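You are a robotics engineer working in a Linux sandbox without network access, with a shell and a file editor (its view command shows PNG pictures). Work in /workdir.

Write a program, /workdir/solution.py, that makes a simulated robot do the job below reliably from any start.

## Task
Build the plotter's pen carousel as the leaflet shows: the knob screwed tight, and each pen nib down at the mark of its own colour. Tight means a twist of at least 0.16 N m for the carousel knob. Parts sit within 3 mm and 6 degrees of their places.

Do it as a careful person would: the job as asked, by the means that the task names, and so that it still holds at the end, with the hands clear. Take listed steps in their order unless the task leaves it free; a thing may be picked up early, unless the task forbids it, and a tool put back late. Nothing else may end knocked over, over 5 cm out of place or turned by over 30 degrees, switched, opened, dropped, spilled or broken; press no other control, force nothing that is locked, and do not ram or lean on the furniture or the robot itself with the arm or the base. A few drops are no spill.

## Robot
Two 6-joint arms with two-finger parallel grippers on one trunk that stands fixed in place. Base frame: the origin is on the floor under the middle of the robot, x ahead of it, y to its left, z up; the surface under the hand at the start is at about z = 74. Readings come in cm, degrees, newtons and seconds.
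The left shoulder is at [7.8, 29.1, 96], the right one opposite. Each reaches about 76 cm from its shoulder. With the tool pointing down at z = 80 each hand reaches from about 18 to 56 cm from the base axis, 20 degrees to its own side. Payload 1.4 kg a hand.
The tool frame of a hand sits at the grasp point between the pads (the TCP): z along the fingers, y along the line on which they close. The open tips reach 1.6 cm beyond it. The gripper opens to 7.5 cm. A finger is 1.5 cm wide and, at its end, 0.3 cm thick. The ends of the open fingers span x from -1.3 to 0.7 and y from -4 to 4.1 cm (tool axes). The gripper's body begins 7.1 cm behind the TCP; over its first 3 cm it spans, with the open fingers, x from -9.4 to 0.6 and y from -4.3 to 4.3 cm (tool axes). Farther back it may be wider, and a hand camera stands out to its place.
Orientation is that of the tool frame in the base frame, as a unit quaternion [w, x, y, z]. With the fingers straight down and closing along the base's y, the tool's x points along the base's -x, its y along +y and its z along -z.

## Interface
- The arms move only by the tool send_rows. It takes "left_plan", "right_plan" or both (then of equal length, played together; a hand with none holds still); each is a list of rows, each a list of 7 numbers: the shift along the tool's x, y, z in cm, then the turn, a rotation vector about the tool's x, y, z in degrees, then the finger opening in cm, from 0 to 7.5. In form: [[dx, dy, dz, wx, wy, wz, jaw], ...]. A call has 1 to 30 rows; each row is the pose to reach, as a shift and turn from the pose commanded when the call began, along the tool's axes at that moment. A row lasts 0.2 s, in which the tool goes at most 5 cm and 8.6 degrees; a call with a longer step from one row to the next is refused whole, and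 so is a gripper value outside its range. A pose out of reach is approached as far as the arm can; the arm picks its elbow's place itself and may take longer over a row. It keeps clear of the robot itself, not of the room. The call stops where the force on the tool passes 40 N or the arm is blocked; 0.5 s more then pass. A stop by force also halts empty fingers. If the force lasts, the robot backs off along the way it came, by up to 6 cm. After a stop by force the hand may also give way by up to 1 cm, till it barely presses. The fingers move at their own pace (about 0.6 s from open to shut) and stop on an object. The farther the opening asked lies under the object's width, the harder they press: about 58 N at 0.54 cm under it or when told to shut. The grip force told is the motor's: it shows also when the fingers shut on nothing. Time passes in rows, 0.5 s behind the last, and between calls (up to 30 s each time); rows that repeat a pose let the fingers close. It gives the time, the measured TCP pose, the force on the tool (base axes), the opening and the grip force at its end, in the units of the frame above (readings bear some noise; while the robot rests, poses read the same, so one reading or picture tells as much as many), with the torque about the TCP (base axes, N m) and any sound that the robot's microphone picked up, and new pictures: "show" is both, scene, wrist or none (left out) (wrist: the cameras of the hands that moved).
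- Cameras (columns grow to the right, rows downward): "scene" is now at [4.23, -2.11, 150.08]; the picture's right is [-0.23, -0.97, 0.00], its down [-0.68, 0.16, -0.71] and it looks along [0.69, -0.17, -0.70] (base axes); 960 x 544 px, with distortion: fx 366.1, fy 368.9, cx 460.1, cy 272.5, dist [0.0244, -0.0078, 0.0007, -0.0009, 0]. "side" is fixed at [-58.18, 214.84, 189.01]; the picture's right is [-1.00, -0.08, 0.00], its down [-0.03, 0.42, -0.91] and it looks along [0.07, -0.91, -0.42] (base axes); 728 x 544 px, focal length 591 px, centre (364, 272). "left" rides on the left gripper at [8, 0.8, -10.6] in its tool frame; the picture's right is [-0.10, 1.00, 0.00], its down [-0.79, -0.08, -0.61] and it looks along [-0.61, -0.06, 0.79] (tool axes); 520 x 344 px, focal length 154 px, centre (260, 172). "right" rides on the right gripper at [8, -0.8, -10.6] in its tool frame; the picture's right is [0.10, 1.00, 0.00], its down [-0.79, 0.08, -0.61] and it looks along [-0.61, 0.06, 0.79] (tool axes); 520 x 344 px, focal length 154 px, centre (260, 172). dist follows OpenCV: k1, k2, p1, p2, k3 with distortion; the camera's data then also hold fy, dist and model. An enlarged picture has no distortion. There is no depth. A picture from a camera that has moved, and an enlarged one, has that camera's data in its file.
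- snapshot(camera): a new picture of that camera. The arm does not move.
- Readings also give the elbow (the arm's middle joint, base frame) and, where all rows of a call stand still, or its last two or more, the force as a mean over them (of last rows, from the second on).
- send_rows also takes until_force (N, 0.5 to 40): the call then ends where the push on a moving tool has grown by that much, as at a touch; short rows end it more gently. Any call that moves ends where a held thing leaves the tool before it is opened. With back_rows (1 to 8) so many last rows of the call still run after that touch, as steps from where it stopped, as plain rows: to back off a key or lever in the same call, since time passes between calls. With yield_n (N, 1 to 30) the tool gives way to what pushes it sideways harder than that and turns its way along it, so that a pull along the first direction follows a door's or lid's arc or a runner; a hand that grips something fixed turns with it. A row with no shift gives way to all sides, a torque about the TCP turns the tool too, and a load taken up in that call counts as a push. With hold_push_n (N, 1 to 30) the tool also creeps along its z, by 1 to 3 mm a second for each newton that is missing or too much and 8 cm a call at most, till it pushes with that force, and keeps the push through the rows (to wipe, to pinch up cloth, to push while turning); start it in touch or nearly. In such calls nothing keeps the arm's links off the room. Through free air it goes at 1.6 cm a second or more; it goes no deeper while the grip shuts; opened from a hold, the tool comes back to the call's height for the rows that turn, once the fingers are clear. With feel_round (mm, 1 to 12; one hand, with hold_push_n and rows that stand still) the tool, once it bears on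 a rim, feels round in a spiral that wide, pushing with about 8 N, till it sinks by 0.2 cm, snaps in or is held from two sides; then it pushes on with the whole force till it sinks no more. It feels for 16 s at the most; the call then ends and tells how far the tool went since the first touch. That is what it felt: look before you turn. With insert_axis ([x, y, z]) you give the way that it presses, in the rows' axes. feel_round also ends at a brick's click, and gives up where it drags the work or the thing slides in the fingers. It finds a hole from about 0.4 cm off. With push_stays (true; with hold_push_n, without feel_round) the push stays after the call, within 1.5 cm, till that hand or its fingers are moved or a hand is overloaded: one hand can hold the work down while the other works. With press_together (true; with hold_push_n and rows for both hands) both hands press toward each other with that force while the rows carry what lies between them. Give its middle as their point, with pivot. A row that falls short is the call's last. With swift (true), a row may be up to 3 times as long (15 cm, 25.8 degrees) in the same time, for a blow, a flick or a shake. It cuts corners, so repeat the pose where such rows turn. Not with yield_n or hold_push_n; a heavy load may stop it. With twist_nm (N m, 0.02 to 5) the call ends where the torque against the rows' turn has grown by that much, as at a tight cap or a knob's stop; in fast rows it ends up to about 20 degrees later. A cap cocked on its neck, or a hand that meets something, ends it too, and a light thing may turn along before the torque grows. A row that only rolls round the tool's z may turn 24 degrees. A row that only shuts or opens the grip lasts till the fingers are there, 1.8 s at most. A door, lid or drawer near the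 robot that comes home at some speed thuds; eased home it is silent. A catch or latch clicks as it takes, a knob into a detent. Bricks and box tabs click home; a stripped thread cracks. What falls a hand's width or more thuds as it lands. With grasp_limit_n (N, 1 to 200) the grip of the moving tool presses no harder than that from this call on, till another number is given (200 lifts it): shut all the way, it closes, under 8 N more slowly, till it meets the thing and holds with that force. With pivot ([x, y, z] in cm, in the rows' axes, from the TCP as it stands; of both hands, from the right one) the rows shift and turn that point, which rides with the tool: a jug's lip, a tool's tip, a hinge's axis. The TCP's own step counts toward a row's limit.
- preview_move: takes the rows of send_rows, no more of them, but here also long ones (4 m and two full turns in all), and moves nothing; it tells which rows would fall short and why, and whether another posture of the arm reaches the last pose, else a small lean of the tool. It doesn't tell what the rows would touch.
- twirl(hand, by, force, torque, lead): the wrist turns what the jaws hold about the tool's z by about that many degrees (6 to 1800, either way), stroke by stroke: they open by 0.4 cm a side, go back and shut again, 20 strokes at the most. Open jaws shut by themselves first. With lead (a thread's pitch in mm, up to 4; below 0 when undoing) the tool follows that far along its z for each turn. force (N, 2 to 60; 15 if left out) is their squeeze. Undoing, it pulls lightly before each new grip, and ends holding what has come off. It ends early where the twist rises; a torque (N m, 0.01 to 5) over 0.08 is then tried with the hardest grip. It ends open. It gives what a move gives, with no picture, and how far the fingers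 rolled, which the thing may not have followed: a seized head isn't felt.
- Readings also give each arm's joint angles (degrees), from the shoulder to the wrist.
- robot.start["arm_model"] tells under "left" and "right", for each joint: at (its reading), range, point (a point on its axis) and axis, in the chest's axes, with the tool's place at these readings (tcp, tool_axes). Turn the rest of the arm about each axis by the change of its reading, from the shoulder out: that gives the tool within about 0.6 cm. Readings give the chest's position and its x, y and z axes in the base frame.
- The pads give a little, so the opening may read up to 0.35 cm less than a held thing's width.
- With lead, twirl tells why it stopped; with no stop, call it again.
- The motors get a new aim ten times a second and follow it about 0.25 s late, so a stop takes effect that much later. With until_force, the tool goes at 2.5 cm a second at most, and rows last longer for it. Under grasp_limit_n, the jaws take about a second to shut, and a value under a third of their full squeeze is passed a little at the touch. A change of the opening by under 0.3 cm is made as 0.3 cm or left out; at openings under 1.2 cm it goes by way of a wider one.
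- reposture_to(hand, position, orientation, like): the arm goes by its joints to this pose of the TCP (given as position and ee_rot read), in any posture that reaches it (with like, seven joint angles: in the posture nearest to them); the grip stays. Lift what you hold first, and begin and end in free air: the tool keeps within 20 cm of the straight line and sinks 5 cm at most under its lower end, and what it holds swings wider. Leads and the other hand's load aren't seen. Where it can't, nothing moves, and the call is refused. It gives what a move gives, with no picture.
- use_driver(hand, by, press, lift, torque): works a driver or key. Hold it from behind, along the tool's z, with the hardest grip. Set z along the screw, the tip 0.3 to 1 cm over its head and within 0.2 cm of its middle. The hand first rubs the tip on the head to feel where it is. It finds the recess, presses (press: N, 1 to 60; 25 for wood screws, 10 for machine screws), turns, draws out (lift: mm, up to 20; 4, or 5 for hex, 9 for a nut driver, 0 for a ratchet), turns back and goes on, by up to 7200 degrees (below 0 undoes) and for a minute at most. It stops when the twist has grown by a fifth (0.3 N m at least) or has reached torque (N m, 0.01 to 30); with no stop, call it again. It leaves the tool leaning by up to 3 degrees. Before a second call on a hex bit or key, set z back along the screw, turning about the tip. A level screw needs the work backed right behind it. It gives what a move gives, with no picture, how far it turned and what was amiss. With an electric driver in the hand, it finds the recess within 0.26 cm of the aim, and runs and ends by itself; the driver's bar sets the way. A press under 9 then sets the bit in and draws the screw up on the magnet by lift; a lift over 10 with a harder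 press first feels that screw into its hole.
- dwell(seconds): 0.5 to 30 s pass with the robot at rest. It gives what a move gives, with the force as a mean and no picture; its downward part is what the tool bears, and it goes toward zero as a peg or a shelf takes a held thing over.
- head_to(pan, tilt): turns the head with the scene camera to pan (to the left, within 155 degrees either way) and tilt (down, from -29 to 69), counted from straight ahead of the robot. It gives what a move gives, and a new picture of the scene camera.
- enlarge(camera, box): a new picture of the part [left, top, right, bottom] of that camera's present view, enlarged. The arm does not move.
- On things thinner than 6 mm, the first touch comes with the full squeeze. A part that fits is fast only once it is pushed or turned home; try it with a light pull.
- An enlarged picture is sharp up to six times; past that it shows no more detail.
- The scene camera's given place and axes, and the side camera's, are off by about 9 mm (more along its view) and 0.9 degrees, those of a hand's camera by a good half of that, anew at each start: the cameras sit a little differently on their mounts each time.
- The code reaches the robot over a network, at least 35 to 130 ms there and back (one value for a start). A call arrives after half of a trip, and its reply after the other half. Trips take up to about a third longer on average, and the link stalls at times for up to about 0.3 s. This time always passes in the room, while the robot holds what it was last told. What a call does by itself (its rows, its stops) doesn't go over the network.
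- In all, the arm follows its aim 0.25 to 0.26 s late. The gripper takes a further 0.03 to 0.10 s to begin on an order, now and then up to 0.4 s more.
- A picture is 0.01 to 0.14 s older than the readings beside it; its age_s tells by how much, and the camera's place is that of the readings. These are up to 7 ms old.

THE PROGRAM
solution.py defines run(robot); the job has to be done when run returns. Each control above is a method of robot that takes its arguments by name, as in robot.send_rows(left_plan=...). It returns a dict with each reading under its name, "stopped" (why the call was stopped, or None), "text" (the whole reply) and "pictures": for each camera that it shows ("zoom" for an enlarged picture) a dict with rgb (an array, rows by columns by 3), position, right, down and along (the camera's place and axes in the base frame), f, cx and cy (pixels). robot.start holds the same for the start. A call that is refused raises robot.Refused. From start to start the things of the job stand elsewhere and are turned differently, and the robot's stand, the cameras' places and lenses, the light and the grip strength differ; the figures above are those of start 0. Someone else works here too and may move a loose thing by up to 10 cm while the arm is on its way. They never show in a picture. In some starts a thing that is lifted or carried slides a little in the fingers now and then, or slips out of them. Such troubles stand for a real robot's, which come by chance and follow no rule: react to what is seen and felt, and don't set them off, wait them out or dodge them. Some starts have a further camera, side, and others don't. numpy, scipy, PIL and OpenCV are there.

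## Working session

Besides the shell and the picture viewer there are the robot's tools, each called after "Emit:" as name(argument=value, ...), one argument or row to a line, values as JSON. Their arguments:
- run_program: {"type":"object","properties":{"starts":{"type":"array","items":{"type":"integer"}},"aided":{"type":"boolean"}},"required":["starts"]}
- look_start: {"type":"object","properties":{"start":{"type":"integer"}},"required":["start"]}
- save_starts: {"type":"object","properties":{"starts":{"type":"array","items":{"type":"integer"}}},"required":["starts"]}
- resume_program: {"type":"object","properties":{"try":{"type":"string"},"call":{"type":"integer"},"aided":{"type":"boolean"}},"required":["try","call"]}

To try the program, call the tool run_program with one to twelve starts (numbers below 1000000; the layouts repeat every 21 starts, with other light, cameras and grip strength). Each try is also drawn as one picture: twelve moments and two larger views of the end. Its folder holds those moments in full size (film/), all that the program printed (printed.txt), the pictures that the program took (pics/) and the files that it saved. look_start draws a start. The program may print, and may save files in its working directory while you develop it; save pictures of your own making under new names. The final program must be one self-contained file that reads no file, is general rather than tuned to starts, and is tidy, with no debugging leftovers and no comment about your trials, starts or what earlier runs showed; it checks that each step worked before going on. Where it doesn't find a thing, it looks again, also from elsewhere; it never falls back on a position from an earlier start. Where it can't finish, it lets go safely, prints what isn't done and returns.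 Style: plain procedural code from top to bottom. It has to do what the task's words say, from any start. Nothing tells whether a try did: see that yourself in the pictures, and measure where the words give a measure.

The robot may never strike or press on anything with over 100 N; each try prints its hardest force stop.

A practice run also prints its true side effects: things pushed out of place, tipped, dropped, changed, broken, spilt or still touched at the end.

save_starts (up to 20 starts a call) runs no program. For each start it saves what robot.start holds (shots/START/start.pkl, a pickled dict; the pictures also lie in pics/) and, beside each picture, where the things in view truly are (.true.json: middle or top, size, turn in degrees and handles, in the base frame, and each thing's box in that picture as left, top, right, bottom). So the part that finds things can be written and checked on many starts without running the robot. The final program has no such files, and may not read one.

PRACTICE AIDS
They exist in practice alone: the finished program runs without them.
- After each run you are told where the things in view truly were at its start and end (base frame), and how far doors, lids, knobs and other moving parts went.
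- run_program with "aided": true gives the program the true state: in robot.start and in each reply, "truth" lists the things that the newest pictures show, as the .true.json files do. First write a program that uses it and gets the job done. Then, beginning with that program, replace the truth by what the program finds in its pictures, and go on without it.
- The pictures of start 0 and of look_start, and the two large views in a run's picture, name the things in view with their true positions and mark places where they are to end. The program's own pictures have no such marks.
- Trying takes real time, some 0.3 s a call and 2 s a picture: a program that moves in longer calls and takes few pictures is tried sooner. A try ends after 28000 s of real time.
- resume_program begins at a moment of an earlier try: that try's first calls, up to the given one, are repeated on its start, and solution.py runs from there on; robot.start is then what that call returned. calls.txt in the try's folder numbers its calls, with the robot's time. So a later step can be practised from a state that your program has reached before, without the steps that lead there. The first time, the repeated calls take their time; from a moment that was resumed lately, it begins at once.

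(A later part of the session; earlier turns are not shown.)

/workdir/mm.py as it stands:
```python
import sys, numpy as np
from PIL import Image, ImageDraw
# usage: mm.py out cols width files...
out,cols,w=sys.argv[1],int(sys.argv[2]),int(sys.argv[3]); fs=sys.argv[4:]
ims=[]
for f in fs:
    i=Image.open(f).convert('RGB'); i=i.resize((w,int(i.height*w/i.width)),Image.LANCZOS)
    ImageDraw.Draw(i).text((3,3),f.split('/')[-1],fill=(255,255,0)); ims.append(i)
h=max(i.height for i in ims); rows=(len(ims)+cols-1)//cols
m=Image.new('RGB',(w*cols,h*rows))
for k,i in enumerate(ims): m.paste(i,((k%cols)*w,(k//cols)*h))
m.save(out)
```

```bash
cd /workdir && W=200 ./lg 012_start10 'L31 tube' 22; echo ------; W=260 ./lg 012_start13 'do_step tube' 22
```

```text
 L31 tube 0.50 g1 at [65.09 -47.6 75.13] moved [-0.23 -0.21 -0.21] [-0.2 0.1 0.1] tilt 19.4 y-81.0 t17
 #63 112s r [64.3 -47.8 78.6] n2 d[-0.39 -0.2 -0.59] err[-0.2 0.19 -0.15] 0.4 F [0. 0. -0.] Tz 0.0 jaw 6.19 0 
 #64 113s r [64.6 -48.1 78.9] n2 d[0.2 -0.19 0.15] err[0.09 -0.07 0.18] 0.2 F [-1. 1. 0.] Tz -0.04 jaw 6.19 0 
 #65 114s r [64.5 -48.1 78.8] n2 d[-0.09 0.07 -0.18] err[-0.02 -0.07 0.03] 0.1 F [-0. -0. -1.] Tz 0.03 jaw 6.19 0 
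 #66 115s r [64.4 -48. 76.2] n3 d[0.02 0.07 -2.63] err[-0.08 -0.03 0.02] 0.1 F [2. -2. -0.] Tz 0.0 jaw 6.19 0 
 #67 117s r [64.5 -48. 76.1] n3 d[0. 0. 0.] err[0.05 0.06 -0.05] 0.4 F [0. 0. -1.] Tz 0.0 jaw 3.49 32 {'grasp_limit_n': 30} 
 #68 118s r [64.5 -47.9 78.] n3 d[-0. 0. 2.] err[0.01 0.03 -0.16] 0.0 F [3. -1. -2.] Tz -0.01 jaw 3.49 31 
 L32 tube 0.50 g3 at [64.97 -47.58 77.06] moved [-0.13 -0.03 0.08] [-0.6 1.6 0.6] tilt 19.7 y-80.0 t18
 -> grip point [-0.03 0.01 0.75] lean 59.0 side 0.3
stage right
set_down right
 #70 122s r [64.6 -48.1 88.5] n5 d[0. 0. 10.5] err[0.09 -0.17 0.03] 0.4 F [3. -0. 0.] Tz -0.02 jaw 3.49 31 
 #71 125s r [32.4 -29.8 84.4] n18 d[-32.02 18.25 -9.8] err[-0.15 0.07 5.75] 0.3 F [1. 0. 2.] Tz -0.01 jaw 3.49 31 
PRINT tube: the right hand did not get there: it fell short; looking again
find_again tube
 #72 126s l [19.5 50.9 100.] n3 d[0. 0. 0.] err[0. 0. 0.] 0.0 F [1. 0. -1.] Tz 0.02 jaw 7.5 0 
 #73 128s r [32.4 -29.7 87.3] n4 d[0. -0. 3.] err[0.03 0.08 -0.12] 0.2 F [-0. -0. -0.] Tz -0.03 jaw 3.49 30 
survey
 #74 129s r [28.7 -36.3 91.1] n11 d[-13.42 -21.31 12.69] err[9.67 14.74 -8.87] 35.2 F [0. 1. -2.] Tz -0.11 jaw 3.49 31 
PRINT tube: the right hand did not get there: it fell short; looking again
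find_again tube
 #75 131s l [19.5 50.9 100.] n3 d[0. 0. 0.] err[-0.01 0. 0.] 0.0 F [-0. -0. 1.] Tz -0.03 jaw 7.5 0 
------
do_step tube
insert tube
take tube
plan_grasp tube
 -> right heading -16 outward -20 lean 62 room 0.0
 #45 67s r [34.6 -6.1 87.1] n3 d[0. -0. 4.5] err[-0.17 0.08 0.] 0.2 F [0. 0. -0.] Tz 0.02 jaw 3.29 0 
 #46 72s r [66.6 -51.5 83.9] n22 d[31.78 -45.51 -3.87] err[0.18 0.02 0.63] 0.4 F [0. -1. 0.] Tz 0.02 jaw 7.48 0 
 L27 tube 0.59 g5 at [67.56 -52.12 75.63] moved [0.53 -0.61 -0.6] [-0.7 -1.2 -0.2] tilt 15.7 y73.0 t16
 #48 74s r [66.3 -51. 82.] n4 d[0.34 -0.62 -4.42] err[-0.08 0.56 2.55] 4.3 F [0. -1. 3.] Tz 0.05 jaw 6.18 0 stopped in row 4 (right hand): the arm was blocked (hand on something outside); the commanded pose is now the measured one
 TEXT stops so far: 1 | stopped in row 4 (right hand): the arm was blocked (hand on something outside); the commanded pose is now the measured one
PRINT tube: the right hand did not get there: stopped in row 4 (right hand): the arm was blocked (hand on something outside); the commanded pose is now the measured one; looking again
find_again tube
 #49 76s l [19. 51. 99.7] n3 d[0. 0. 0.] err[0. 0. 0.] 0.0 F [0. 0. 0.] Tz -0.02 jaw 7.5 0 
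 #50 77s r [66.3 -51.1 82.2] n3 d[0. 0. 0.] err[0. -0.04 0.15] 0.2 F [0. -1. 1.] Tz 0.1 jaw 7.48 0 
 #51 79s r [66.4 -51.1 84.3] n4 d[0. -0. 3.] err[0.11 0. -0.88] 0.5 F [0. -1. -1.] Tz 0.01 jaw 7.48 0 
survey
 #52 80s r [66.4 -51. 85.9] n2 d[0. 0. 1.5] err[0. 0.02 0.1] 0.0 F [-1. 1. -1.] Tz 0.0 jaw 7.48 0 
 #53 84s r [19.1 -50.9 100.3] n18 d[-47.44 0.03 14.09] err[0.15 0.12 0.29] 0.3 F [-0. 1. -1.] Tz 0.01 jaw 7.48 0 
search scene
 L28 base 0.83 g6 at [35.61 -6.18 77.01] moved [-1.37 -1.88 1.01] [-0. 0.2 42.8] tilt 0.2 y-47.0 t0
view_carousel left
 #57 92s l [32.9 -3.1 89.1] n22 d[13.8 -54.04 -10.71] err[0.07 -0.02 0.08] 0.4 F [-0. 1. -1.] Tz 0.0 jaw 7.5 0 
```

```bash
cd /workdir && W=200 ./lg 012_start11 'do_step tube' 12;  W=200 ./lg 012_start11 'do_step knob' 28;  python3 mm.py pics/a.png 4 400 runs/012_start11/L0{11,30,31,46,47,81,82,88}*.jpg
```

```text
do_step tube
insert tube
take tube
plan_grasp tube
 -> right heading -27 outward -25 lean 22 room 4.1
 #45 66s r [34.7 -6.1 87.2] n3 d[0. 0. 4.5] err[-0.14 -0. 0.18] 0.0 F [1. 0. 0.] Tz 0.04 jaw 3.3 0 
 #46 71s r [53.7 -52.2 83.8] n20 d[19.01 -46.08 -3.6] err[0. -0.03 0.25] 0.3 F [-2. 1. 0.] Tz 0.03 jaw 7.49 0 
 L30 tube 0.09 g5 at [53.54 -52.65 78.53] moved [-0.51 -0.82 2.24] [-1.8 0.7 0.2] tilt 17.7 y-22.0 t19
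 L31 tube 0.13 g91 at [51.26 -53.99 76.8] moved [-2.79 -2.17 0.51] [9.1 -0.2 -0.1] tilt 28.6 y-22.0 t19
PRINT tube: the tube is not where it was; looking again
find_again tube
 #49 74s l [18.9 50.9 99.8] n3 d[0. 0. 0.] err[0. 0. 0.] 0.0 F [1. -1. -0.] Tz -0.01 jaw 7.49 0 
do_step knob
insert knob
take knob
plan_grasp knob
 -> right heading -4 outward -13 lean 123 room 1.3
 #150 204s l [19. 50.9 100.] n22 d[-15.66 56.2 16.27] err[-0.04 -0.07 0.01] 0.2 F [-0. -1. 0.] Tz -0.02 jaw 4.99 0 
 #151 208s r [64.3 -44.1 82.5] n18 d[45.42 7.21 -17.] err[-0.43 -0.25 -0.17] 0.6 F [-3. 0. 0.] Tz 0.0 jaw 7.49 0 
 L81 knob 0.04 g15 at [63.93 -44.92 74.04] moved [-0.59 -1.1 -1.88] [-9.1 0.6 -0.9] tilt 88.4 y-94.0 t90
 L82 knob 0.21 g273 at [62.2 -46.66 77.1] moved [-2.32 -2.83 1.18] [0.2 17.5 3.5] tilt 106.0 y-94.0 t90
PRINT knob: the knob is not where it was; looking again
find_again knob
 #154 214s l [19. 50.9 100.] n3 d[0. 0. 0.] err[0.01 0. 0.01] 0.0 F [0. 0. -0.] Tz 0.0 jaw 6.27 0 
 #155 215s r [64.3 -44.1 82.5] n3 d[0. 0. 0.] err[0.01 0. 0.] 0.0 F [-3. 1. 1.] Tz -0.01 jaw 7.49 0 
 #156 217s r [64.4 -44.1 85.2] n4 d[0. 0. 3.] err[0.07 -0.04 -0.27] 0.3 F [-2. -0. 0.] Tz 0.01 jaw 7.49 0 
survey
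 #157 221s r [19.3 -51.4 100.2] n18 d[-45.37 -6.87 14.76] err[0.29 -0.37 0.2] 0.3 F [0. -0. -1.] Tz 0.04 jaw 7.49 0 
search scene
 L83 base 0.05 g6 at [48.12 -38.85 74.71] moved [-1.49 0.36 -1.29] [-3.7 -2.8 16.] tilt 4.6 y-47.0 t0
 L84 base 0.68 g6 at [36.7 -2.1 77.43] moved [-1.98 -2.26 1.43] [0.7 -1.2 42.7] tilt 1.4 y-47.0 t0
view_carousel left
 #162 230s l [33.8 0.9 89.1] n21 d[14.83 -50.11 -11.03] err[-0.05 0.08 0.07] 0.3 F [-1. 1. 0.] Tz -0.02 jaw 7.49 0 
 L85 base 0.64 g7 at [35.54 -5.73 77.48] moved [-1.02 -3.68 -0.23] [-0.6 -1.8 -4.5] tilt 1.9 y-47.0 t0
 -> offset [0.63 -1.39 -0.97] twist [-2.21 4.88 1.07]
view_carousel right
 #164 236s l [19.3 50.8 100.1] n21 d[-15.22 50.27 10.65] err[0.27 -0.21 0.11] 0.7 F [0. -1. 0.] Tz -0.01 jaw 7.49 0 
 #165 240s r [32.5 -8.1 89.1] n20 d[13.27 43.09 -11.23] err[-0.1 0.18 0.06] 0.2 F [-1. -1. 1.] Tz -0.01 jaw 7.49 0 
 L86 base 0.74 g7 at [35.39 -5.61 77.58] moved [-0.27 0.16 -0.04] [-0.3 0.1 4.] tilt 0.4 y-47.0 t0
 -> offset [-0.67 -2.83 -0.] twist [0.9 -1.44 -0.37]
```

View /workdir/pics/a.png

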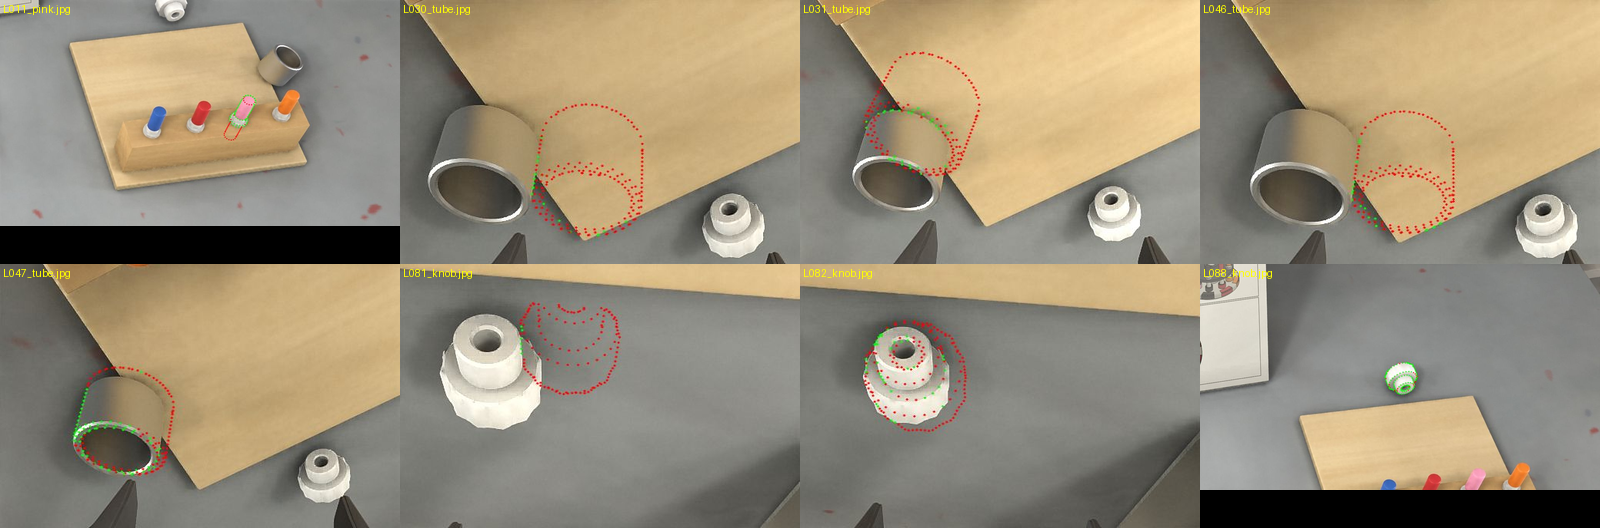

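```bash
cd /workdir && W=200 ./lg 012_start7 'do_step green' 62;  python3 mm.py pics/a.png 4 400 runs/012_start7/L{067,078,083,094,153,173,175,186,187,193,195,196}*.jpg
```

```text
do_step green
insert green
take green
plan_grasp green
 -> right heading 36 outward 36 lean 25 room 4.0
 #374 672s r [34.9 -2.1 86.5] n2 d[0. -0. 1.5] err[-0.03 -0.04 -0.04] 0.0 F [-0. -0. -1.] Tz 0.0 jaw 2.41 0 
 #375 674s r [50. 1.7 88.5] n7 d[15.17 3.8 1.83] err[-0.06 0.02 0.21] 0.3 F [0. 0. 1.] Tz -0.01 jaw 7.5 0 
 L190 green 0.63 g5 at [50.09 3.66 79.04] moved [-0.3 1.72 -0.14] [-0.4 -1.1 0.] tilt 1.2 y-85.0 t0
 #377 676s r [50. 1.7 84.9] n4 d[-0.3 1.72 -3.55] err[-0.02 -0.01 -0.04] 0.1 F [2. 1. 0.] Tz 0.02 jaw 4.67 0 
 L191 green 0.65 g1 at [50.06 2.14 79.1] moved [-0.33 0.19 0.06] [-0.5 0.5 -0.] tilt 1.1 y-85.0 t0
 #379 677s r [49.8 2.1 84.9] n2 d[-0.29 0.23 -0.1] err[0.09 0.09 0.06] 0.1 F [-3. -2. -0.] Tz 0.02 jaw 2.7 0 
 #380 678s r [49.7 1.9 82.3] n3 d[-0.09 -0.09 -2.66] err[0. -0.05 0.09] 0.2 F [-0. 0. 0.] Tz 0.0 jaw 2.7 0 
 #381 680s r [49.7 1.9 82.3] n3 d[0. 0. 0.] err[-0.03 -0.01 -0.07] 0.0 F [0. 0. 1.] Tz 0.0 jaw 1.12 26 {'grasp_limit_n': 30} 
 #382 682s r [49.6 1.9 86.6] n6 d[-0.05 0.08 4.6] err[0. -0.06 -0.26] 0.1 F [-0. -0. -1.] Tz -0.02 jaw 1.12 26 
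 L192 green 0.68 g3 at [50.01 2.12 83.36] moved [-0.02 -0.01 -0.08] [-0.3 0.2 -0.] tilt 1.3 y-85.0 t0
 -> grip point [-0. 0.01 1.01] lean 25.6 side 0.1
 #384 683s r [49.6 2. 88.] n2 d[-0. -0. 1.5] err[-0.03 0.03 -0.08] 0.0 F [-1. 0. -0.] Tz -0.02 jaw 1.12 26 
 #385 686s r [37.9 -3.2 90.4] n6 d[-11.83 -5.3 2.09] err[0.09 0.16 0.25] 0.3 F [1. 0. 0.] Tz 0.0 jaw 1.12 26 
 L193 base 0.32 g5 at [35.47 -7.59 77.54] moved [0.51 -1.48 -0.08] [-2.1 1.9 0.7] tilt 2.9 y-63.0 t0
 L194 base 0.40 polished at [35.39 -7.61 77.47] moved [0.43 -1.5 -0.16] [-0.5 -0. -0.3] tilt 0.5 y-63.0 t0
 L195 base 0.28 g49 at [35.58 -7.34 77.24] moved [0.63 -1.23 -0.38] [-3.5 2.3 2.9] tilt 4.2 y-63.0 t0
 L196 base 0.30 polished at [35.55 -7.31 77.24] moved [0.6 -1.2 -0.39] [-4.8 0.7 -1.7] tilt 4.9 y-63.0 t0
PRINT green pen: the base is not where it was; looking again
find_again green
 #388 691s l [18.8 51. 99.9] n3 d[0. 0. 0.] err[-0.01 0. 0.] 0.0 F [0. -0. 0.] Tz 0.0 jaw 3.72 0 
 #389 693s r [37.8 -3.3 93.2] n4 d[-0. 0. 3.] err[-0.04 -0.1 -0.13] 0.2 F [1. 1. -1.] Tz -0.02 jaw 1.12 27 
survey
 #390 697s r [19.1 -51. 100.] n21 d[-18.82 -47.72 6.78] err[0.05 0.03 0.02] 0.5 F [0. 1. -1.] Tz 0.01 jaw 1.12 26 
search scene
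 L197 base 0.48 g6 at [36.13 -7.52 77.18] moved [-3.25 -1.15 1.18] [1.4 -0.3 26.6] tilt 1.5 y-63.0 t0
 L198 base 0.08 g6 at [40.34 -3.43 73.85] moved [-2.93 -2.86 -2.15] [-2.4 -2.2 -1.7] tilt 3.2 y-63.0 t0
 L199 base 0.08 g6 at [45.43 -8.08 75.8] moved [-1.79 -0.6 -0.2] [0.8 1.2 13.] tilt 1.4 y-63.0 t0
 L200 base 0.11 g6 at [36.79 -4.56 77.61] moved [1.13 -3.91 1.61] [-2.4 -1. 29.8] tilt 2.6 y-63.0 t0
 L201 base 0.48 g6 at [36.14 -7.53 77.18] moved [3.32 1.42 1.18] [1.4 -0.4 26.6] tilt 1.5 y-63.0 t0
 L202 base 0.14 g6 at [37.32 -8.48 75.01] moved [-2.22 4.69 -0.99] [0.9 -0.1 38.7] tilt 0.9 y-63.0 t0
view_carousel left
 #396 717s l [33.3 -4.3 89.2] n22 d[14.5 -55.33 -10.95] err[-0.04 0.03 0.21] 0.2 F [-1. 2. 0.] Tz 0.02 jaw 7.5 0 
 L203 base 0.53 g7 at [34.74 -6.54 77.47] moved [-1.1 0.93 -0.33] [-0.8 0.4 -1.2] tilt 0.9 y-63.0 t0
 -> offset [0.87 0.34 0.12] twist [-0.6 -1.62 0.2]
insert green
 #398 722s r [33.6 -15.8 91.9] n19 d[19.31 46.7 -9.94] err[-4.77 -11.48 1.82] 15.8 F [-1. -7. -2.] Tz 0.02 jaw 1.12 26 
PRINT green pen: the right hand did not get there: it fell short; looking again
find_again green
 #399 723s l [34.2 -4.2 89.1] n3 d[0. 0. 0.] err[-0.01 0. 0.01] 0.0 F [0. 6. 1.] Tz 0.02 jaw 7.47 0 
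 #400 724s l [34.2 -4.2 89.1] n4 d[0. -0. 3.] err[0. -0.01 -2.97] 0.0 F [0. 7. -0.] Tz 0.03 jaw 7.47 0 
 #401 725s r [33.9 -15.4 94.9] n4 d[0. 0. 3.] err[0.29 0.35 -0.01] 1.2 F [0. -4. -0.] Tz 0.03 jaw 1.12 26 
survey
 #402 730s l [19.4 50.6 98.7] n22 d[-15.14 55.78 10.78] err[0.39 -0.4 -1.34] 1.5 F [0. -1. -1.] Tz 0.01 jaw 7.5 0 
 #403 734s r [19. -50.8 99.4] n15 d[-14.98 -35.92 5.03] err[0.03 0.24 -0.62] 1.1 F [-0. 1. 0.] Tz 0.0 jaw 1.12 26 
search scene
 L204 base 0.48 g6 at [36.13 -7.52 77.18] moved [-3.25 -1.15 1.18] [1.4 -0.4 26.5] tilt 1.5 y-63.0 t0
 L205 base 0.08 g6 at [39.91 -3.39 74.8] moved [-3.36 -2.82 -1.2] [-2.5 -2.9 -1.] tilt 3.8 y-63.0 t0
 L206 base 0.08 g6 at [45.11 -8.02 76.41] moved [-2.12 -0.54 0.41] [0.6 1.2 13.2] tilt 1.4 y-63.0 t0
 L207 base 0.11 g6 at [36.43 -4.06 78.89] moved [0.76 -3.4 2.89] [-0.2 -3. 24.7] tilt 3.0 y-63.0 t0
 L208 base 0.14 g6 at [36.46 -8.34 76.62] moved [-1.66 4.63 0.62] [-0.8 -1.5 38.1] tilt 1.6 y-63.0 t0
 L209 base 0.48 g6 at [36.13 -7.53 77.2] moved [3.88 -0.32 1.2] [1.4 -0.4 26.6] tilt 1.5 y-63.0 t0
view_carousel left
 #409 753s l [33.5 -4.3 89.2] n22 d[13.95 -54.96 -9.66] err[0.18 0.08 0.2] 0.5 F [0. 1. -1.] Tz 0.0 jaw 7.5 0 
 L210 base 0.67 g7 at [35.8 -7.51 77.61] moved [-0.03 -0.04 -0.19] [0. 0. -1.1] tilt 0.0 y-63.0 t0
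 -> offset [0.9 0.39 0.14] twist [-0.59 -1.64 0.19]
insert green
 #411 757s r [33.8 -13.9 92.8] n19 d[19.42 46.47 -9.27] err[-4.59 -9.61 2.67] 12.6 F [-2. -8. 0.] Tz 0.16 jaw 1.12 26 
```

View /workdir/pics/a.png

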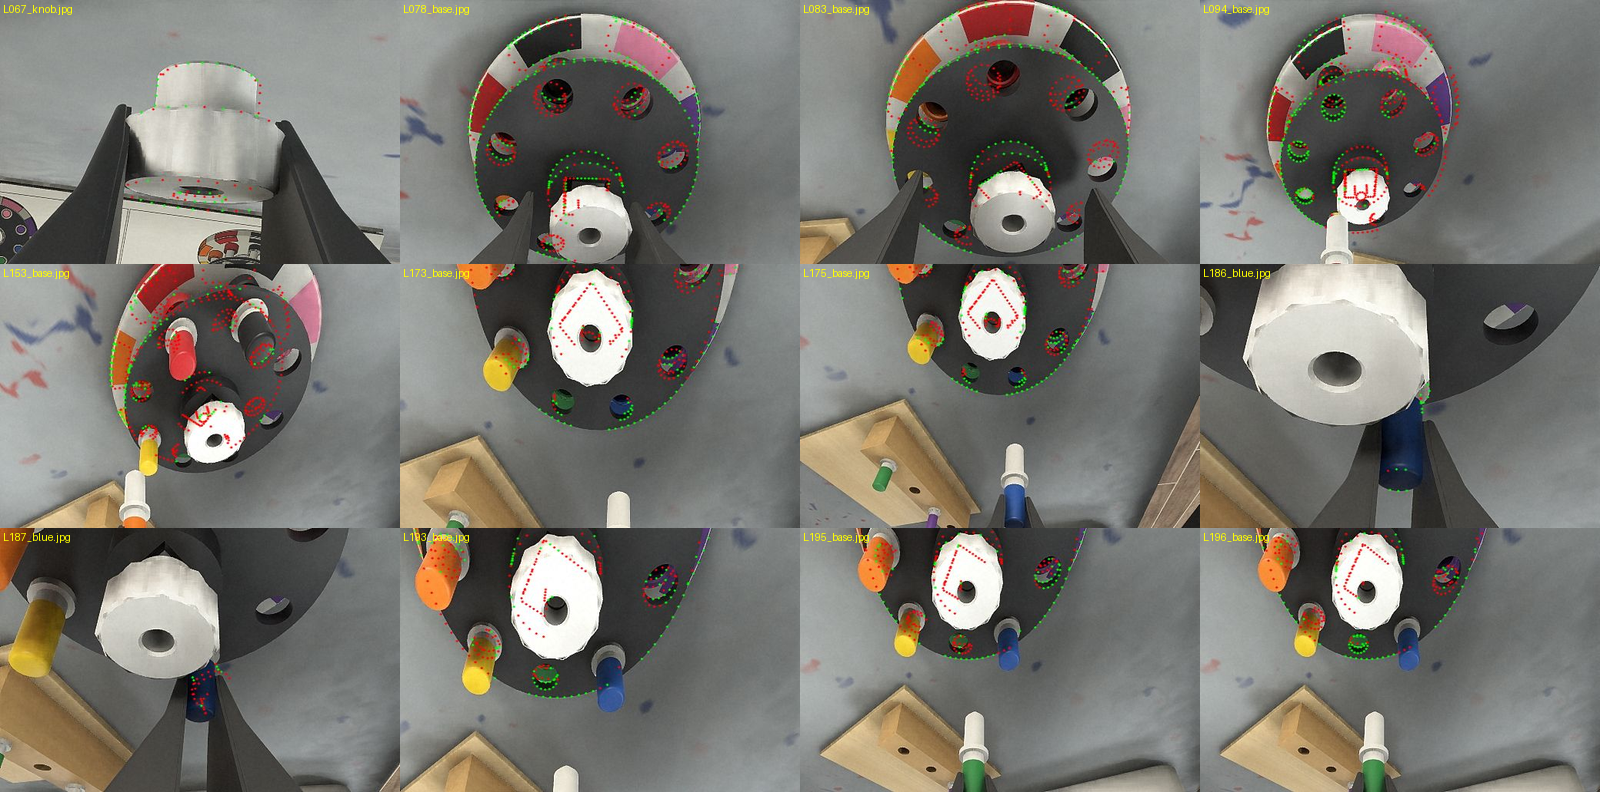

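```bash
cd /workdir && W=200 ./lg 012_start1/ 'do_step base' 34 '^( *#|[a-zP]|  L|   ->|    T)' ; echo ...; W=200 ./lg 012_start1/ 'do_step knob' 32
```

```text
...sed: can't read /workdir/runs/012_start1/L001_base.jpg/log.txt: Not a directory
sed: can't read /workdir/runs/012_start1/L001_base.jpg/log.txt: Not a directory
```

```bash
cd /workdir && W=200 ./lg 012_start1 'do_step base' 30 ; echo ...; W=200 ./lg 012_start1 'do_step knob' 50
```

```text
do_step base
take base
plan_grasp base
 -> right heading -12 outward 26 lean 20 room 11.3
 #27 47s r [54. -6.9 85.3] n9 d[2.17 1.26 -3.53] err[0.01 -0.08 0.08] 0.4 F [-1. -0. -0.] Tz 0.02 jaw 7.51 0 
 L30 base 0.79 g5 at [53.87 -6.64 77.56] moved [-0.44 0.28 -0.06] [0.9 2.6 0.1] tilt 2.7 y-102.0 t0
 #29 50s r [54. -6.9 82.2] n4 d[-0.09 0.24 -3.35] err[-0.01 -0.04 0.11] 0.4 F [-0. 0. 1.] Tz -0.02 jaw 4.61 0 
 L31 base 0.79 g1 at [54.43 -7.12 77.62] moved [0.12 -0.21 -0.01] [0.1 -0. -0.3] tilt 0.1 y-102.0 t0
 #31 51s r [54. -6.8 81.7] n2 d[0.13 -0.17 -0.32] err[0.01 -0. -0.1] 0.4 F [-2. -3. -0.] Tz -0.04 jaw 4.61 0 
 #32 52s r [54.1 -6.9 79.3] n3 d[-0.01 0. -2.5] err[0.05 -0.02 0.04] 0.4 F [0. 0. 0.] Tz -0.01 jaw 4.61 0 
 #33 54s r [54. -6.9 79.2] n3 d[0. 0. 0.] err[-0.06 0.01 -0.11] 0.4 F [3. 2. 1.] Tz -0.05 jaw 2.0 50 {'grasp_limit_n': 45} 
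 #34 55s r [53. -7.2 79.9] n3 d[0. -0. 2.] err[-0.95 -0.38 -1.27] 2.7 F [0. -0. -13.] Tz 0.02 jaw 2.0 50 
 L32 base 0.79 g3 at [53.28 -7.33 78.37] moved [-0.01 0. 0.03] [0. -0.1 0.1] tilt 2.5 y-102.0 t3
 -> grip point [-0.03 -0. 0.8] lean 19.8 side 0.1
set_down right
 #36 56s r [53.5 -7. 82.2] n2 d[0. 0. 1.5] err[0.47 0.26 0.81] 1.6 F [0. 1. -1.] Tz -0.04 jaw 2.06 0 
 #37 58s r [53.6 -7. 82.5] n13 d[-18.74 0.78 -1.07] err[18.84 -0.81 1.34] 53.4 F [1. 0. -1.] Tz -0.04 jaw 0.0 37 stopped in row 1 (right hand): the held thing left the tool; the commanded pose is now 
 TEXT stopped in row 1 (right hand): the held thing left the tool; the commanded pose is now the measured one
PRINT base: the right hand did not get there: stopped in row 1 (right hand): the held thing left the tool; the commanded pose is now the measured one; looking again
find_again base
 #38 59s l [19.1 50.8 100.1] n3 d[0. 0. 0.] err[0. 0. 0.] 0.0 F [-0. -1. -0.] Tz 0.0 jaw 7.51 0 
 #39 60s r [53.7 -6.9 82.6] n3 d[0. 0. 0.] err[0.06 0.05 0.14] 0.1 F [-1. -0. -0.] Tz -0.01 jaw 1.3 0 
 #40 62s r [53.7 -7. 85.4] n4 d[0. -0. 3.] err[0.05 -0.04 -0.26] 0.3 F [0. 0. -0.] Tz -0.01 jaw 1.3 0 
survey
 #41 63s r [53.7 -7. 88.5] n2 d[0. -0. 3.] err[-0.07 0.02 0.09] 0.1 F [-1. -0. -0.] Tz 0.0 jaw 1.3 0 
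 #42 68s r [19. -51. 100.] n21 d[-34.66 -44.03 11.54] err[0.04 -0.05 -0.04] 0.2 F [1. -0. 0.] Tz -0.02 jaw 1.3 0 
search scene
 L33 base 0.75 g6 at [54.12 -7.5 76.32] moved [-1.35 0.48 0.32] [-0.2 -0.8 32.9] tilt 0.8 y-102.0 t0
view_carousel left
 #46 76s l [45.2 -1.1 89.1] n21 d[26.05 -51.9 -11.11] err[0.01 -0.02 0.05] 0.3 F [-1. 1. 0.] Tz 0.03 jaw 7.51 0 
...
do_step knob
insert knob
take knob
plan_grasp knob
 -> right heading -20 outward -20 lean 15 room 3.2
 #160 233s l [19.1 51. 100.1] n28 d[-16.01 56.78 16.18] err[0.12 0.02 0.1] 0.6 F [0. -1. -1.] Tz -0.01 jaw 4.84 0 
 #161 237s r [56.2 -48.5 83.2] n15 d[37.16 2.72 -16.85] err[-0.03 -0.24 0.02] 0.6 F [-2. 1. 0.] Tz -0.01 jaw 7.51 0 
 L79 knob 0.66 g15 at [56.76 -50.2 75.16] moved [0.33 -1.83 -0.45] [-0.5 0.7 1.1] tilt 0.9 y55.0 t0
 #163 238s r [56.2 -48.2 79.5] n4 d[0.37 -1.57 -3.67] err[-0.03 0.08 -0.04] 0.4 F [3. -1. -0.] Tz 0.03 jaw 5.71 0 
 L80 knob 0.63 g3 at [56.42 -48.67 75.23] moved [-0.01 -0.29 0.07] [-0.5 -0.3 -0.3] tilt 1.1 y55.0 t0
 #165 240s r [56.2 -48.5 79.4] n2 d[0.01 -0.37 -0.09] err[0.01 0.03 0.03] 0.3 F [-2. 2. -1.] Tz -0.02 jaw 5.71 0 
 #166 241s r [56.2 -48.6 76.8] n3 d[-0.01 -0.03 -2.63] err[0.02 -0.02 0.01] 0.2 F [0. -0. 0.] Tz -0.01 jaw 5.71 0 
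 #167 243s r [56.3 -48.6 76.8] n3 d[0. 0. 0.] err[0.03 -0.02 -0.02] 0.1 F [2. -0. 2.] Tz 0.04 jaw 2.96 29 {'grasp_limit_n': 30} 
 #168 244s r [56.1 -48.5 78.4] n3 d[0. 0. 2.] err[-0.15 0.06 -0.37] 0.2 F [-0. -0. -0.] Tz 0.01 jaw 2.96 28 
 L81 knob 0.61 g9 at [56.2 -48.61 76.79] moved [-0.06 0.02 -0.07] [-0.2 0.1 -1.] tilt 1.3 y55.0 t0
 -> grip point [0.14 0. 0.93] lean 15.2 side -0.0
stage right
set_down right
 #170 248s r [55.3 -48.2 87.6] n5 d[-0.94 0.35 9.] err[0.11 -0.01 0.21] 0.3 F [-1. 0. -1.] Tz 0.03 jaw 2.96 28 
 #171 251s r [32.8 -30.1 79.] n14 d[-22.39 18.21 -8.8] err[-0.12 -0.14 0.16] 0.6 F [0. 0. 1.] Tz -0.03 jaw 2.96 28 
 L82 knob 0.57 g9 at [32.9 -30.14 77.35] moved [0.01 0. -0.01] [0. 0.1 0.7] tilt 0.2 y76.0 t1
 #173 253s r [32.8 -30. 77.7] n2 d[0.11 0.14 -1.15] err[-0.08 -0.01 -0.11] 0.3 F [-1. -0. 1.] Tz 0.03 jaw 2.96 29 
 #174 255s r [32.9 -30. 76.6] n7 d[0.08 0.01 -1.69] err[0.03 0. 0.56] 0.3 F [0. -0. 0.] Tz 0.01 jaw 2.96 29 {'until_force': 8} stopped in row 6 (right hand): the force on the tool changed by as much a
 TEXT stopped in row 6 (right hand): the force on the tool changed by as much as was asked; the commanded pose now lies on the row's line, as far along as the tool got
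let_go right
 #175 256s r [32.9 -30. 76.6] n3 d[0. 0. 0.] err[-0.05 0.01 -0.03] 0.3 F [0. -0. 0.] Tz 0.03 jaw 4.26 0 
 #176 258s r [32.8 -30. 80.] n4 d[0. 0. 3.5] err[-0.05 -0.03 -0.03] 0.3 F [-0. 0. -1.] Tz -0.02 jaw 4.26 0 
take knob
plan_grasp knob
 -> right heading 0 outward 0 lean 0 room 7.0
 #177 260s r [33.1 -29.9 82.9] n4 d[0.19 0.02 2.76] err[0.1 0.11 0.05] 0.4 F [-1. -1. -0.] Tz -0.02 jaw 7.45 0 
 L83 knob 0.71 g15 at [32.92 -29.93 74.74] moved [-0.08 0.07 -0.46] [-0.4 0.5 -0.2] tilt 0.7 y74.0 t0
 #179 262s r [33. -30. 79.2] n4 d[-0.17 -0.03 -3.72] err[-0.03 -0.05 0.05] 0.2 F [-1. 0. 0.] Tz 0.03 jaw 5.65 0 
 L84 knob 0.68 g3 at [32.99 -30.06 74.7] moved [-0.01 -0.06 -0.03] [0.1 0. -0.2] tilt 0.6 y74.0 t0
 #181 263s r [33. -30.1 78.9] n2 d[0.02 -0.01 -0.28] err[-0.02 -0.01 -0.04] 0.2 F [0. -0. 1.] Tz -0.03 jaw 5.65 0 
 #182 264s r [33. -30. 76.3] n3 d[0.02 0.01 -2.56] err[0.02 0.02 0.04] 0.1 F [-0. -0. 0.] Tz -0.02 jaw 5.65 0 
 #183 266s r [33. -30.1 76.3] n3 d[0. 0. 0.] err[0.01 -0.02 -0.05] 0.2 F [1. -1. 0.] Tz -0.03 jaw 2.96 29 {'grasp_limit_n': 30} 
 #184 268s r [33. -30. 78.2] n3 d[0. 0. 2.] err[-0.03 0.05 -0.08] 0.2 F [0. -1. -0.] Tz 0.0 jaw 2.96 29 
 L85 knob 0.68 g9 at [32.95 -30. 76.63] moved [-0. 0. 0.01] [0.1 -0.1 0.1] tilt 0.7 y74.0 t0
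 -> grip point [0.04 0. 0.88] lean 0.6 side -0.0
 #186 269s r [33. -30.1 79.7] n2 d[-0. 0. 1.5] err[0. -0.05 0.02] 0.2 F [0. 0. -1.] Tz 0.0 jaw 2.96 29 
 #187 272s r [35. -6. 86.9] n10 d[1.98 23.98 7.15] err[-0.01 0.08 0.02] 0.2 F [-1. -1. -0.] Tz 0.01 jaw 2.96 30 
 L86 base 0.66 g5 at [34.55 -4.34 77.21] moved [-0.4 1.74 -0.41] [-0.2 0.9 -2.6] tilt 1.0 y-49.0 t0
 L87 knob 0.62 g9 at [35.21 -7.78 85.74] moved [-0.01 -0. 0.] [-0. 0.2 0.3] tilt 0.8 y116.0 t1
 #190 274s r [34.9 -6.1 86.9] n2 d[-0.23 1.7 -0.44] err[-0.04 -0.02 0.03] 0.6 F [-2. -0. 0.] Tz 0.01 jaw 2.96 29 
line_up right
 #191 275s r [35. -6.1 84.6] n3 d[0.04 0.02 -2.43] err[0. -0.04 0.11] 0.2 F [-0. -0. 1.] Tz 0.03 jaw 2.96 30 
 L88 base 0.68 g1 at [34.94 -6.06 77.66] moved [-0.02 0.02 0.04] [-0. 0.1 -0.2] tilt 0.1 y-49.0 t0
 L89 knob 0.57 g3 at [34.97 -6.16 82.98] moved [-0. -0.01 0.01] [-0.1 -0.1 -0.6] tilt 0.4 y113.0 t1
 misfit knob [0.09 1.78 0.44]
```

```bash
cd /workdir && W=260 ./lg 012_start1 'misfit knob .0.09 1.78' 42
```

```text
 misfit knob [0.09 1.78 0.44]
 #194 277s r [35. -6.1 84.4] n2 d[-0.01 0.07 -0.08] err[0.03 -0.04 -0.09] 0.5 F [-2. -1. -0.] Tz -0.03 jaw 2.96 29 
 L90 base 0.67 g1 at [34.97 -6.15 77.62] moved [0.01 -0.06 -0.] [0. 0. -0.] tilt 0.0 y-49.0 t0
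 L91 knob 0.57 g3 at [34.96 -6.07 82.82] moved [-0. 0. 0.] [0.1 0. 0.5] tilt 0.2 y113.0 t1
 misfit knob [0.02 1.62 0.21]
 -> offset [1.3 0.51 -0.02] twist [4.09 1.04 -1.56]
lower right
 #197 280s r [34.9 -6.1 83.4] n4 d[-0.01 -0.03 -1.02] err[-0.05 0.01 0.07] 0.3 F [0. -0. 3.] Tz 0.03 jaw 2.96 29 {'until_force': 8} 
 L92 base 0.66 g1 at [34.9 -6.05 77.61] moved [-0.06 0.04 -0.02] [0.1 0.1 0.1] tilt 0.1 y-49.0 t0
 L93 knob 0.61 g3 at [34.95 -6.12 81.9] moved [-0. -0. 0.02] [0.5 -0.3 -0.2] tilt 0.3 y113.0 t0
 misfit knob [0.02 0.7 0.29]
tighten right
 #200 328s r [34.8 -6. 84.5] F [-0. -0. -1.] Tz -0.02 jaw 0.0 21 {'hand': 'right', 'by': 720, 'lead': 1.25, 'force': 15, 'torque': 0.24} the grip shut on nothing
 TEXT fingers rolled: 460.0 | strokes: 4 | stopped: the grip shut on nothing
 L94 base 0.68 g1 at [34.95 -5.38 77.49] moved [-0.01 0.71 -0.13] [5. -2.2 -0.1] tilt 5.5 y-49.0 t0
 L95 knob 0.65 g3 at [34.96 -6.11 81.74] moved [0.01 0. -0.16] [0.1 0.2 -8.5] tilt 0.3 y15.0 t0
 misfit knob [0.02 0.54 0.3]
 #203 330s r [35.1 -6.3 84.3] n3 d[-0.08 -0.01 -1.31] err[0.09 -0.17 0.98] 1.0 F [-3. 2. 25.] Tz -0.05 jaw 0.0 20 
 #204 331s r [34.8 -6.5 83.8] n2 d[-0.09 0.17 -0.98] err[-0.15 -0.36 0.41] 1.3 F [-5. 0. 31.] Tz 0.03 jaw 0.0 21 
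 #205 332s r [34.9 -6.5 83.7] n2 d[0.15 0.36 -0.41] err[-0.11 -0.39 0.34] 1.1 F [-6. 3. 39.] Tz 0.01 jaw 0.0 20 
 #206 334s r [35. -6. 84.6] F [-1. -2. 2.] Tz -0.04 jaw 0.0 21 {'hand': 'right', 'by': 720, 'lead': 1.25, 'force': 15, 'torque': 0.24} the jaws are shut, and hold nothing
 TEXT fingers rolled: 0.0 | strokes: 0 | stopped: the jaws are shut, and hold nothing
 L96 base 0.68 g1 at [34.94 -6.05 77.58] moved [-0.01 0.04 -0.05] [0.2 0.2 -0.2] tilt 0.3 y-49.0 t0
 L97 knob 0.66 g3 at [34.96 -6.11 81.75] moved [-0. 0. 0.] [0. -0. -0.6] tilt 0.3 y14.0 t0
 misfit knob [0.02 0.55 0.34]
 #209 336s r [34.9 -6.2 84.3] n3 d[-0.02 -0.11 -1.27] err[-0.09 -0.11 0.91] 0.6 F [-3. 1. 26.] Tz 0.0 jaw 0.0 21 
 #210 337s r [34.8 -6.4 83.8] n2 d[0.09 0.11 -0.91] err[-0.21 -0.3 0.41] 1.3 F [-4. 3. 36.] Tz 0.04 jaw 0.0 21 
 #211 338s r [34.9 -6.5 84.4] n2 d[0.21 0.3 -0.41] err[-0.03 -0.4 1.1] 1.7 F [-3. 2. 15.] Tz -0.01 jaw 0.0 0 stopped in row 2 (right hand): the force on the tool passed its limit at 46 N (the readings are from after the stop); the commanded pose is now the mea
 TEXT stops so far: 1, the hardest at 46 N | stopped in row 2 (right hand): the force on the tool passed its limit at 46 N (the readings are from after the stop); the commanded pose is now the measured one
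PRINT knob: the right hand did not get there: stopped in row 2 (right hand): the force on the tool passed its limit at 46 N (the readings are from after the stop); the commanded pose is now the measured one; looking again
find_again knob
 #212 339s l [19.1 51. 100.1] n3 d[0. 0. 0.] err[0.01 0. 0.] 0.0 F [0. -0. -0.] Tz -0.01 jaw 6.15 0 
 #213 340s r [35.2 -6.4 84.4] n3 d[0. 0. 0.] err[0.28 0.12 0.01] 0.4 F [-1. 2. 14.] Tz -0.01 jaw 1.28 0 
 #214 342s r [34.9 -6.4 86.6] n4 d[0. -0. 3.] err[-0.29 -0.07 -0.88] 1.2 F [0. -0. -0.] Tz -0.02 jaw 1.3 0 
survey
 #215 348s r [19.4 -49.5 99.3] n30 d[-15.38 -43.05 12.98] err[-0.15 -0.05 -0.21] 0.5 F [-0. 1. -0.] Tz 0.01 jaw 1.3 0 
 #216 350s r [18.9 -51. 99.9] n5 d[-0.53 -1.51 0.45] err[0.04 0.04 0.09] 0.2 F [-1. 0. -1.] Tz 0.02 jaw 1.3 0 
search scene
 L98 base 0.04 g6 at [51.29 -33.26 75.27] moved [-1.32 0.74 -0.73] [-1.8 -2.6 16.7] tilt 3.1 y-49.0 t0
 L99 base 0.66 g6 at [36.2 -6.9 76.15] moved [-1.24 -2.5 0.15] [0.1 -0.9 -3.6] tilt 0.9 y-49.0 t0
view_carousel left
 #221 360s l [32.9 -3.6 89.] n22 d[13.83 -54.71 -11.12] err[-0.06 0.1 -0.01] 0.2 F [0. 1. -0.] Tz -0.02 jaw 7.51 0 
```

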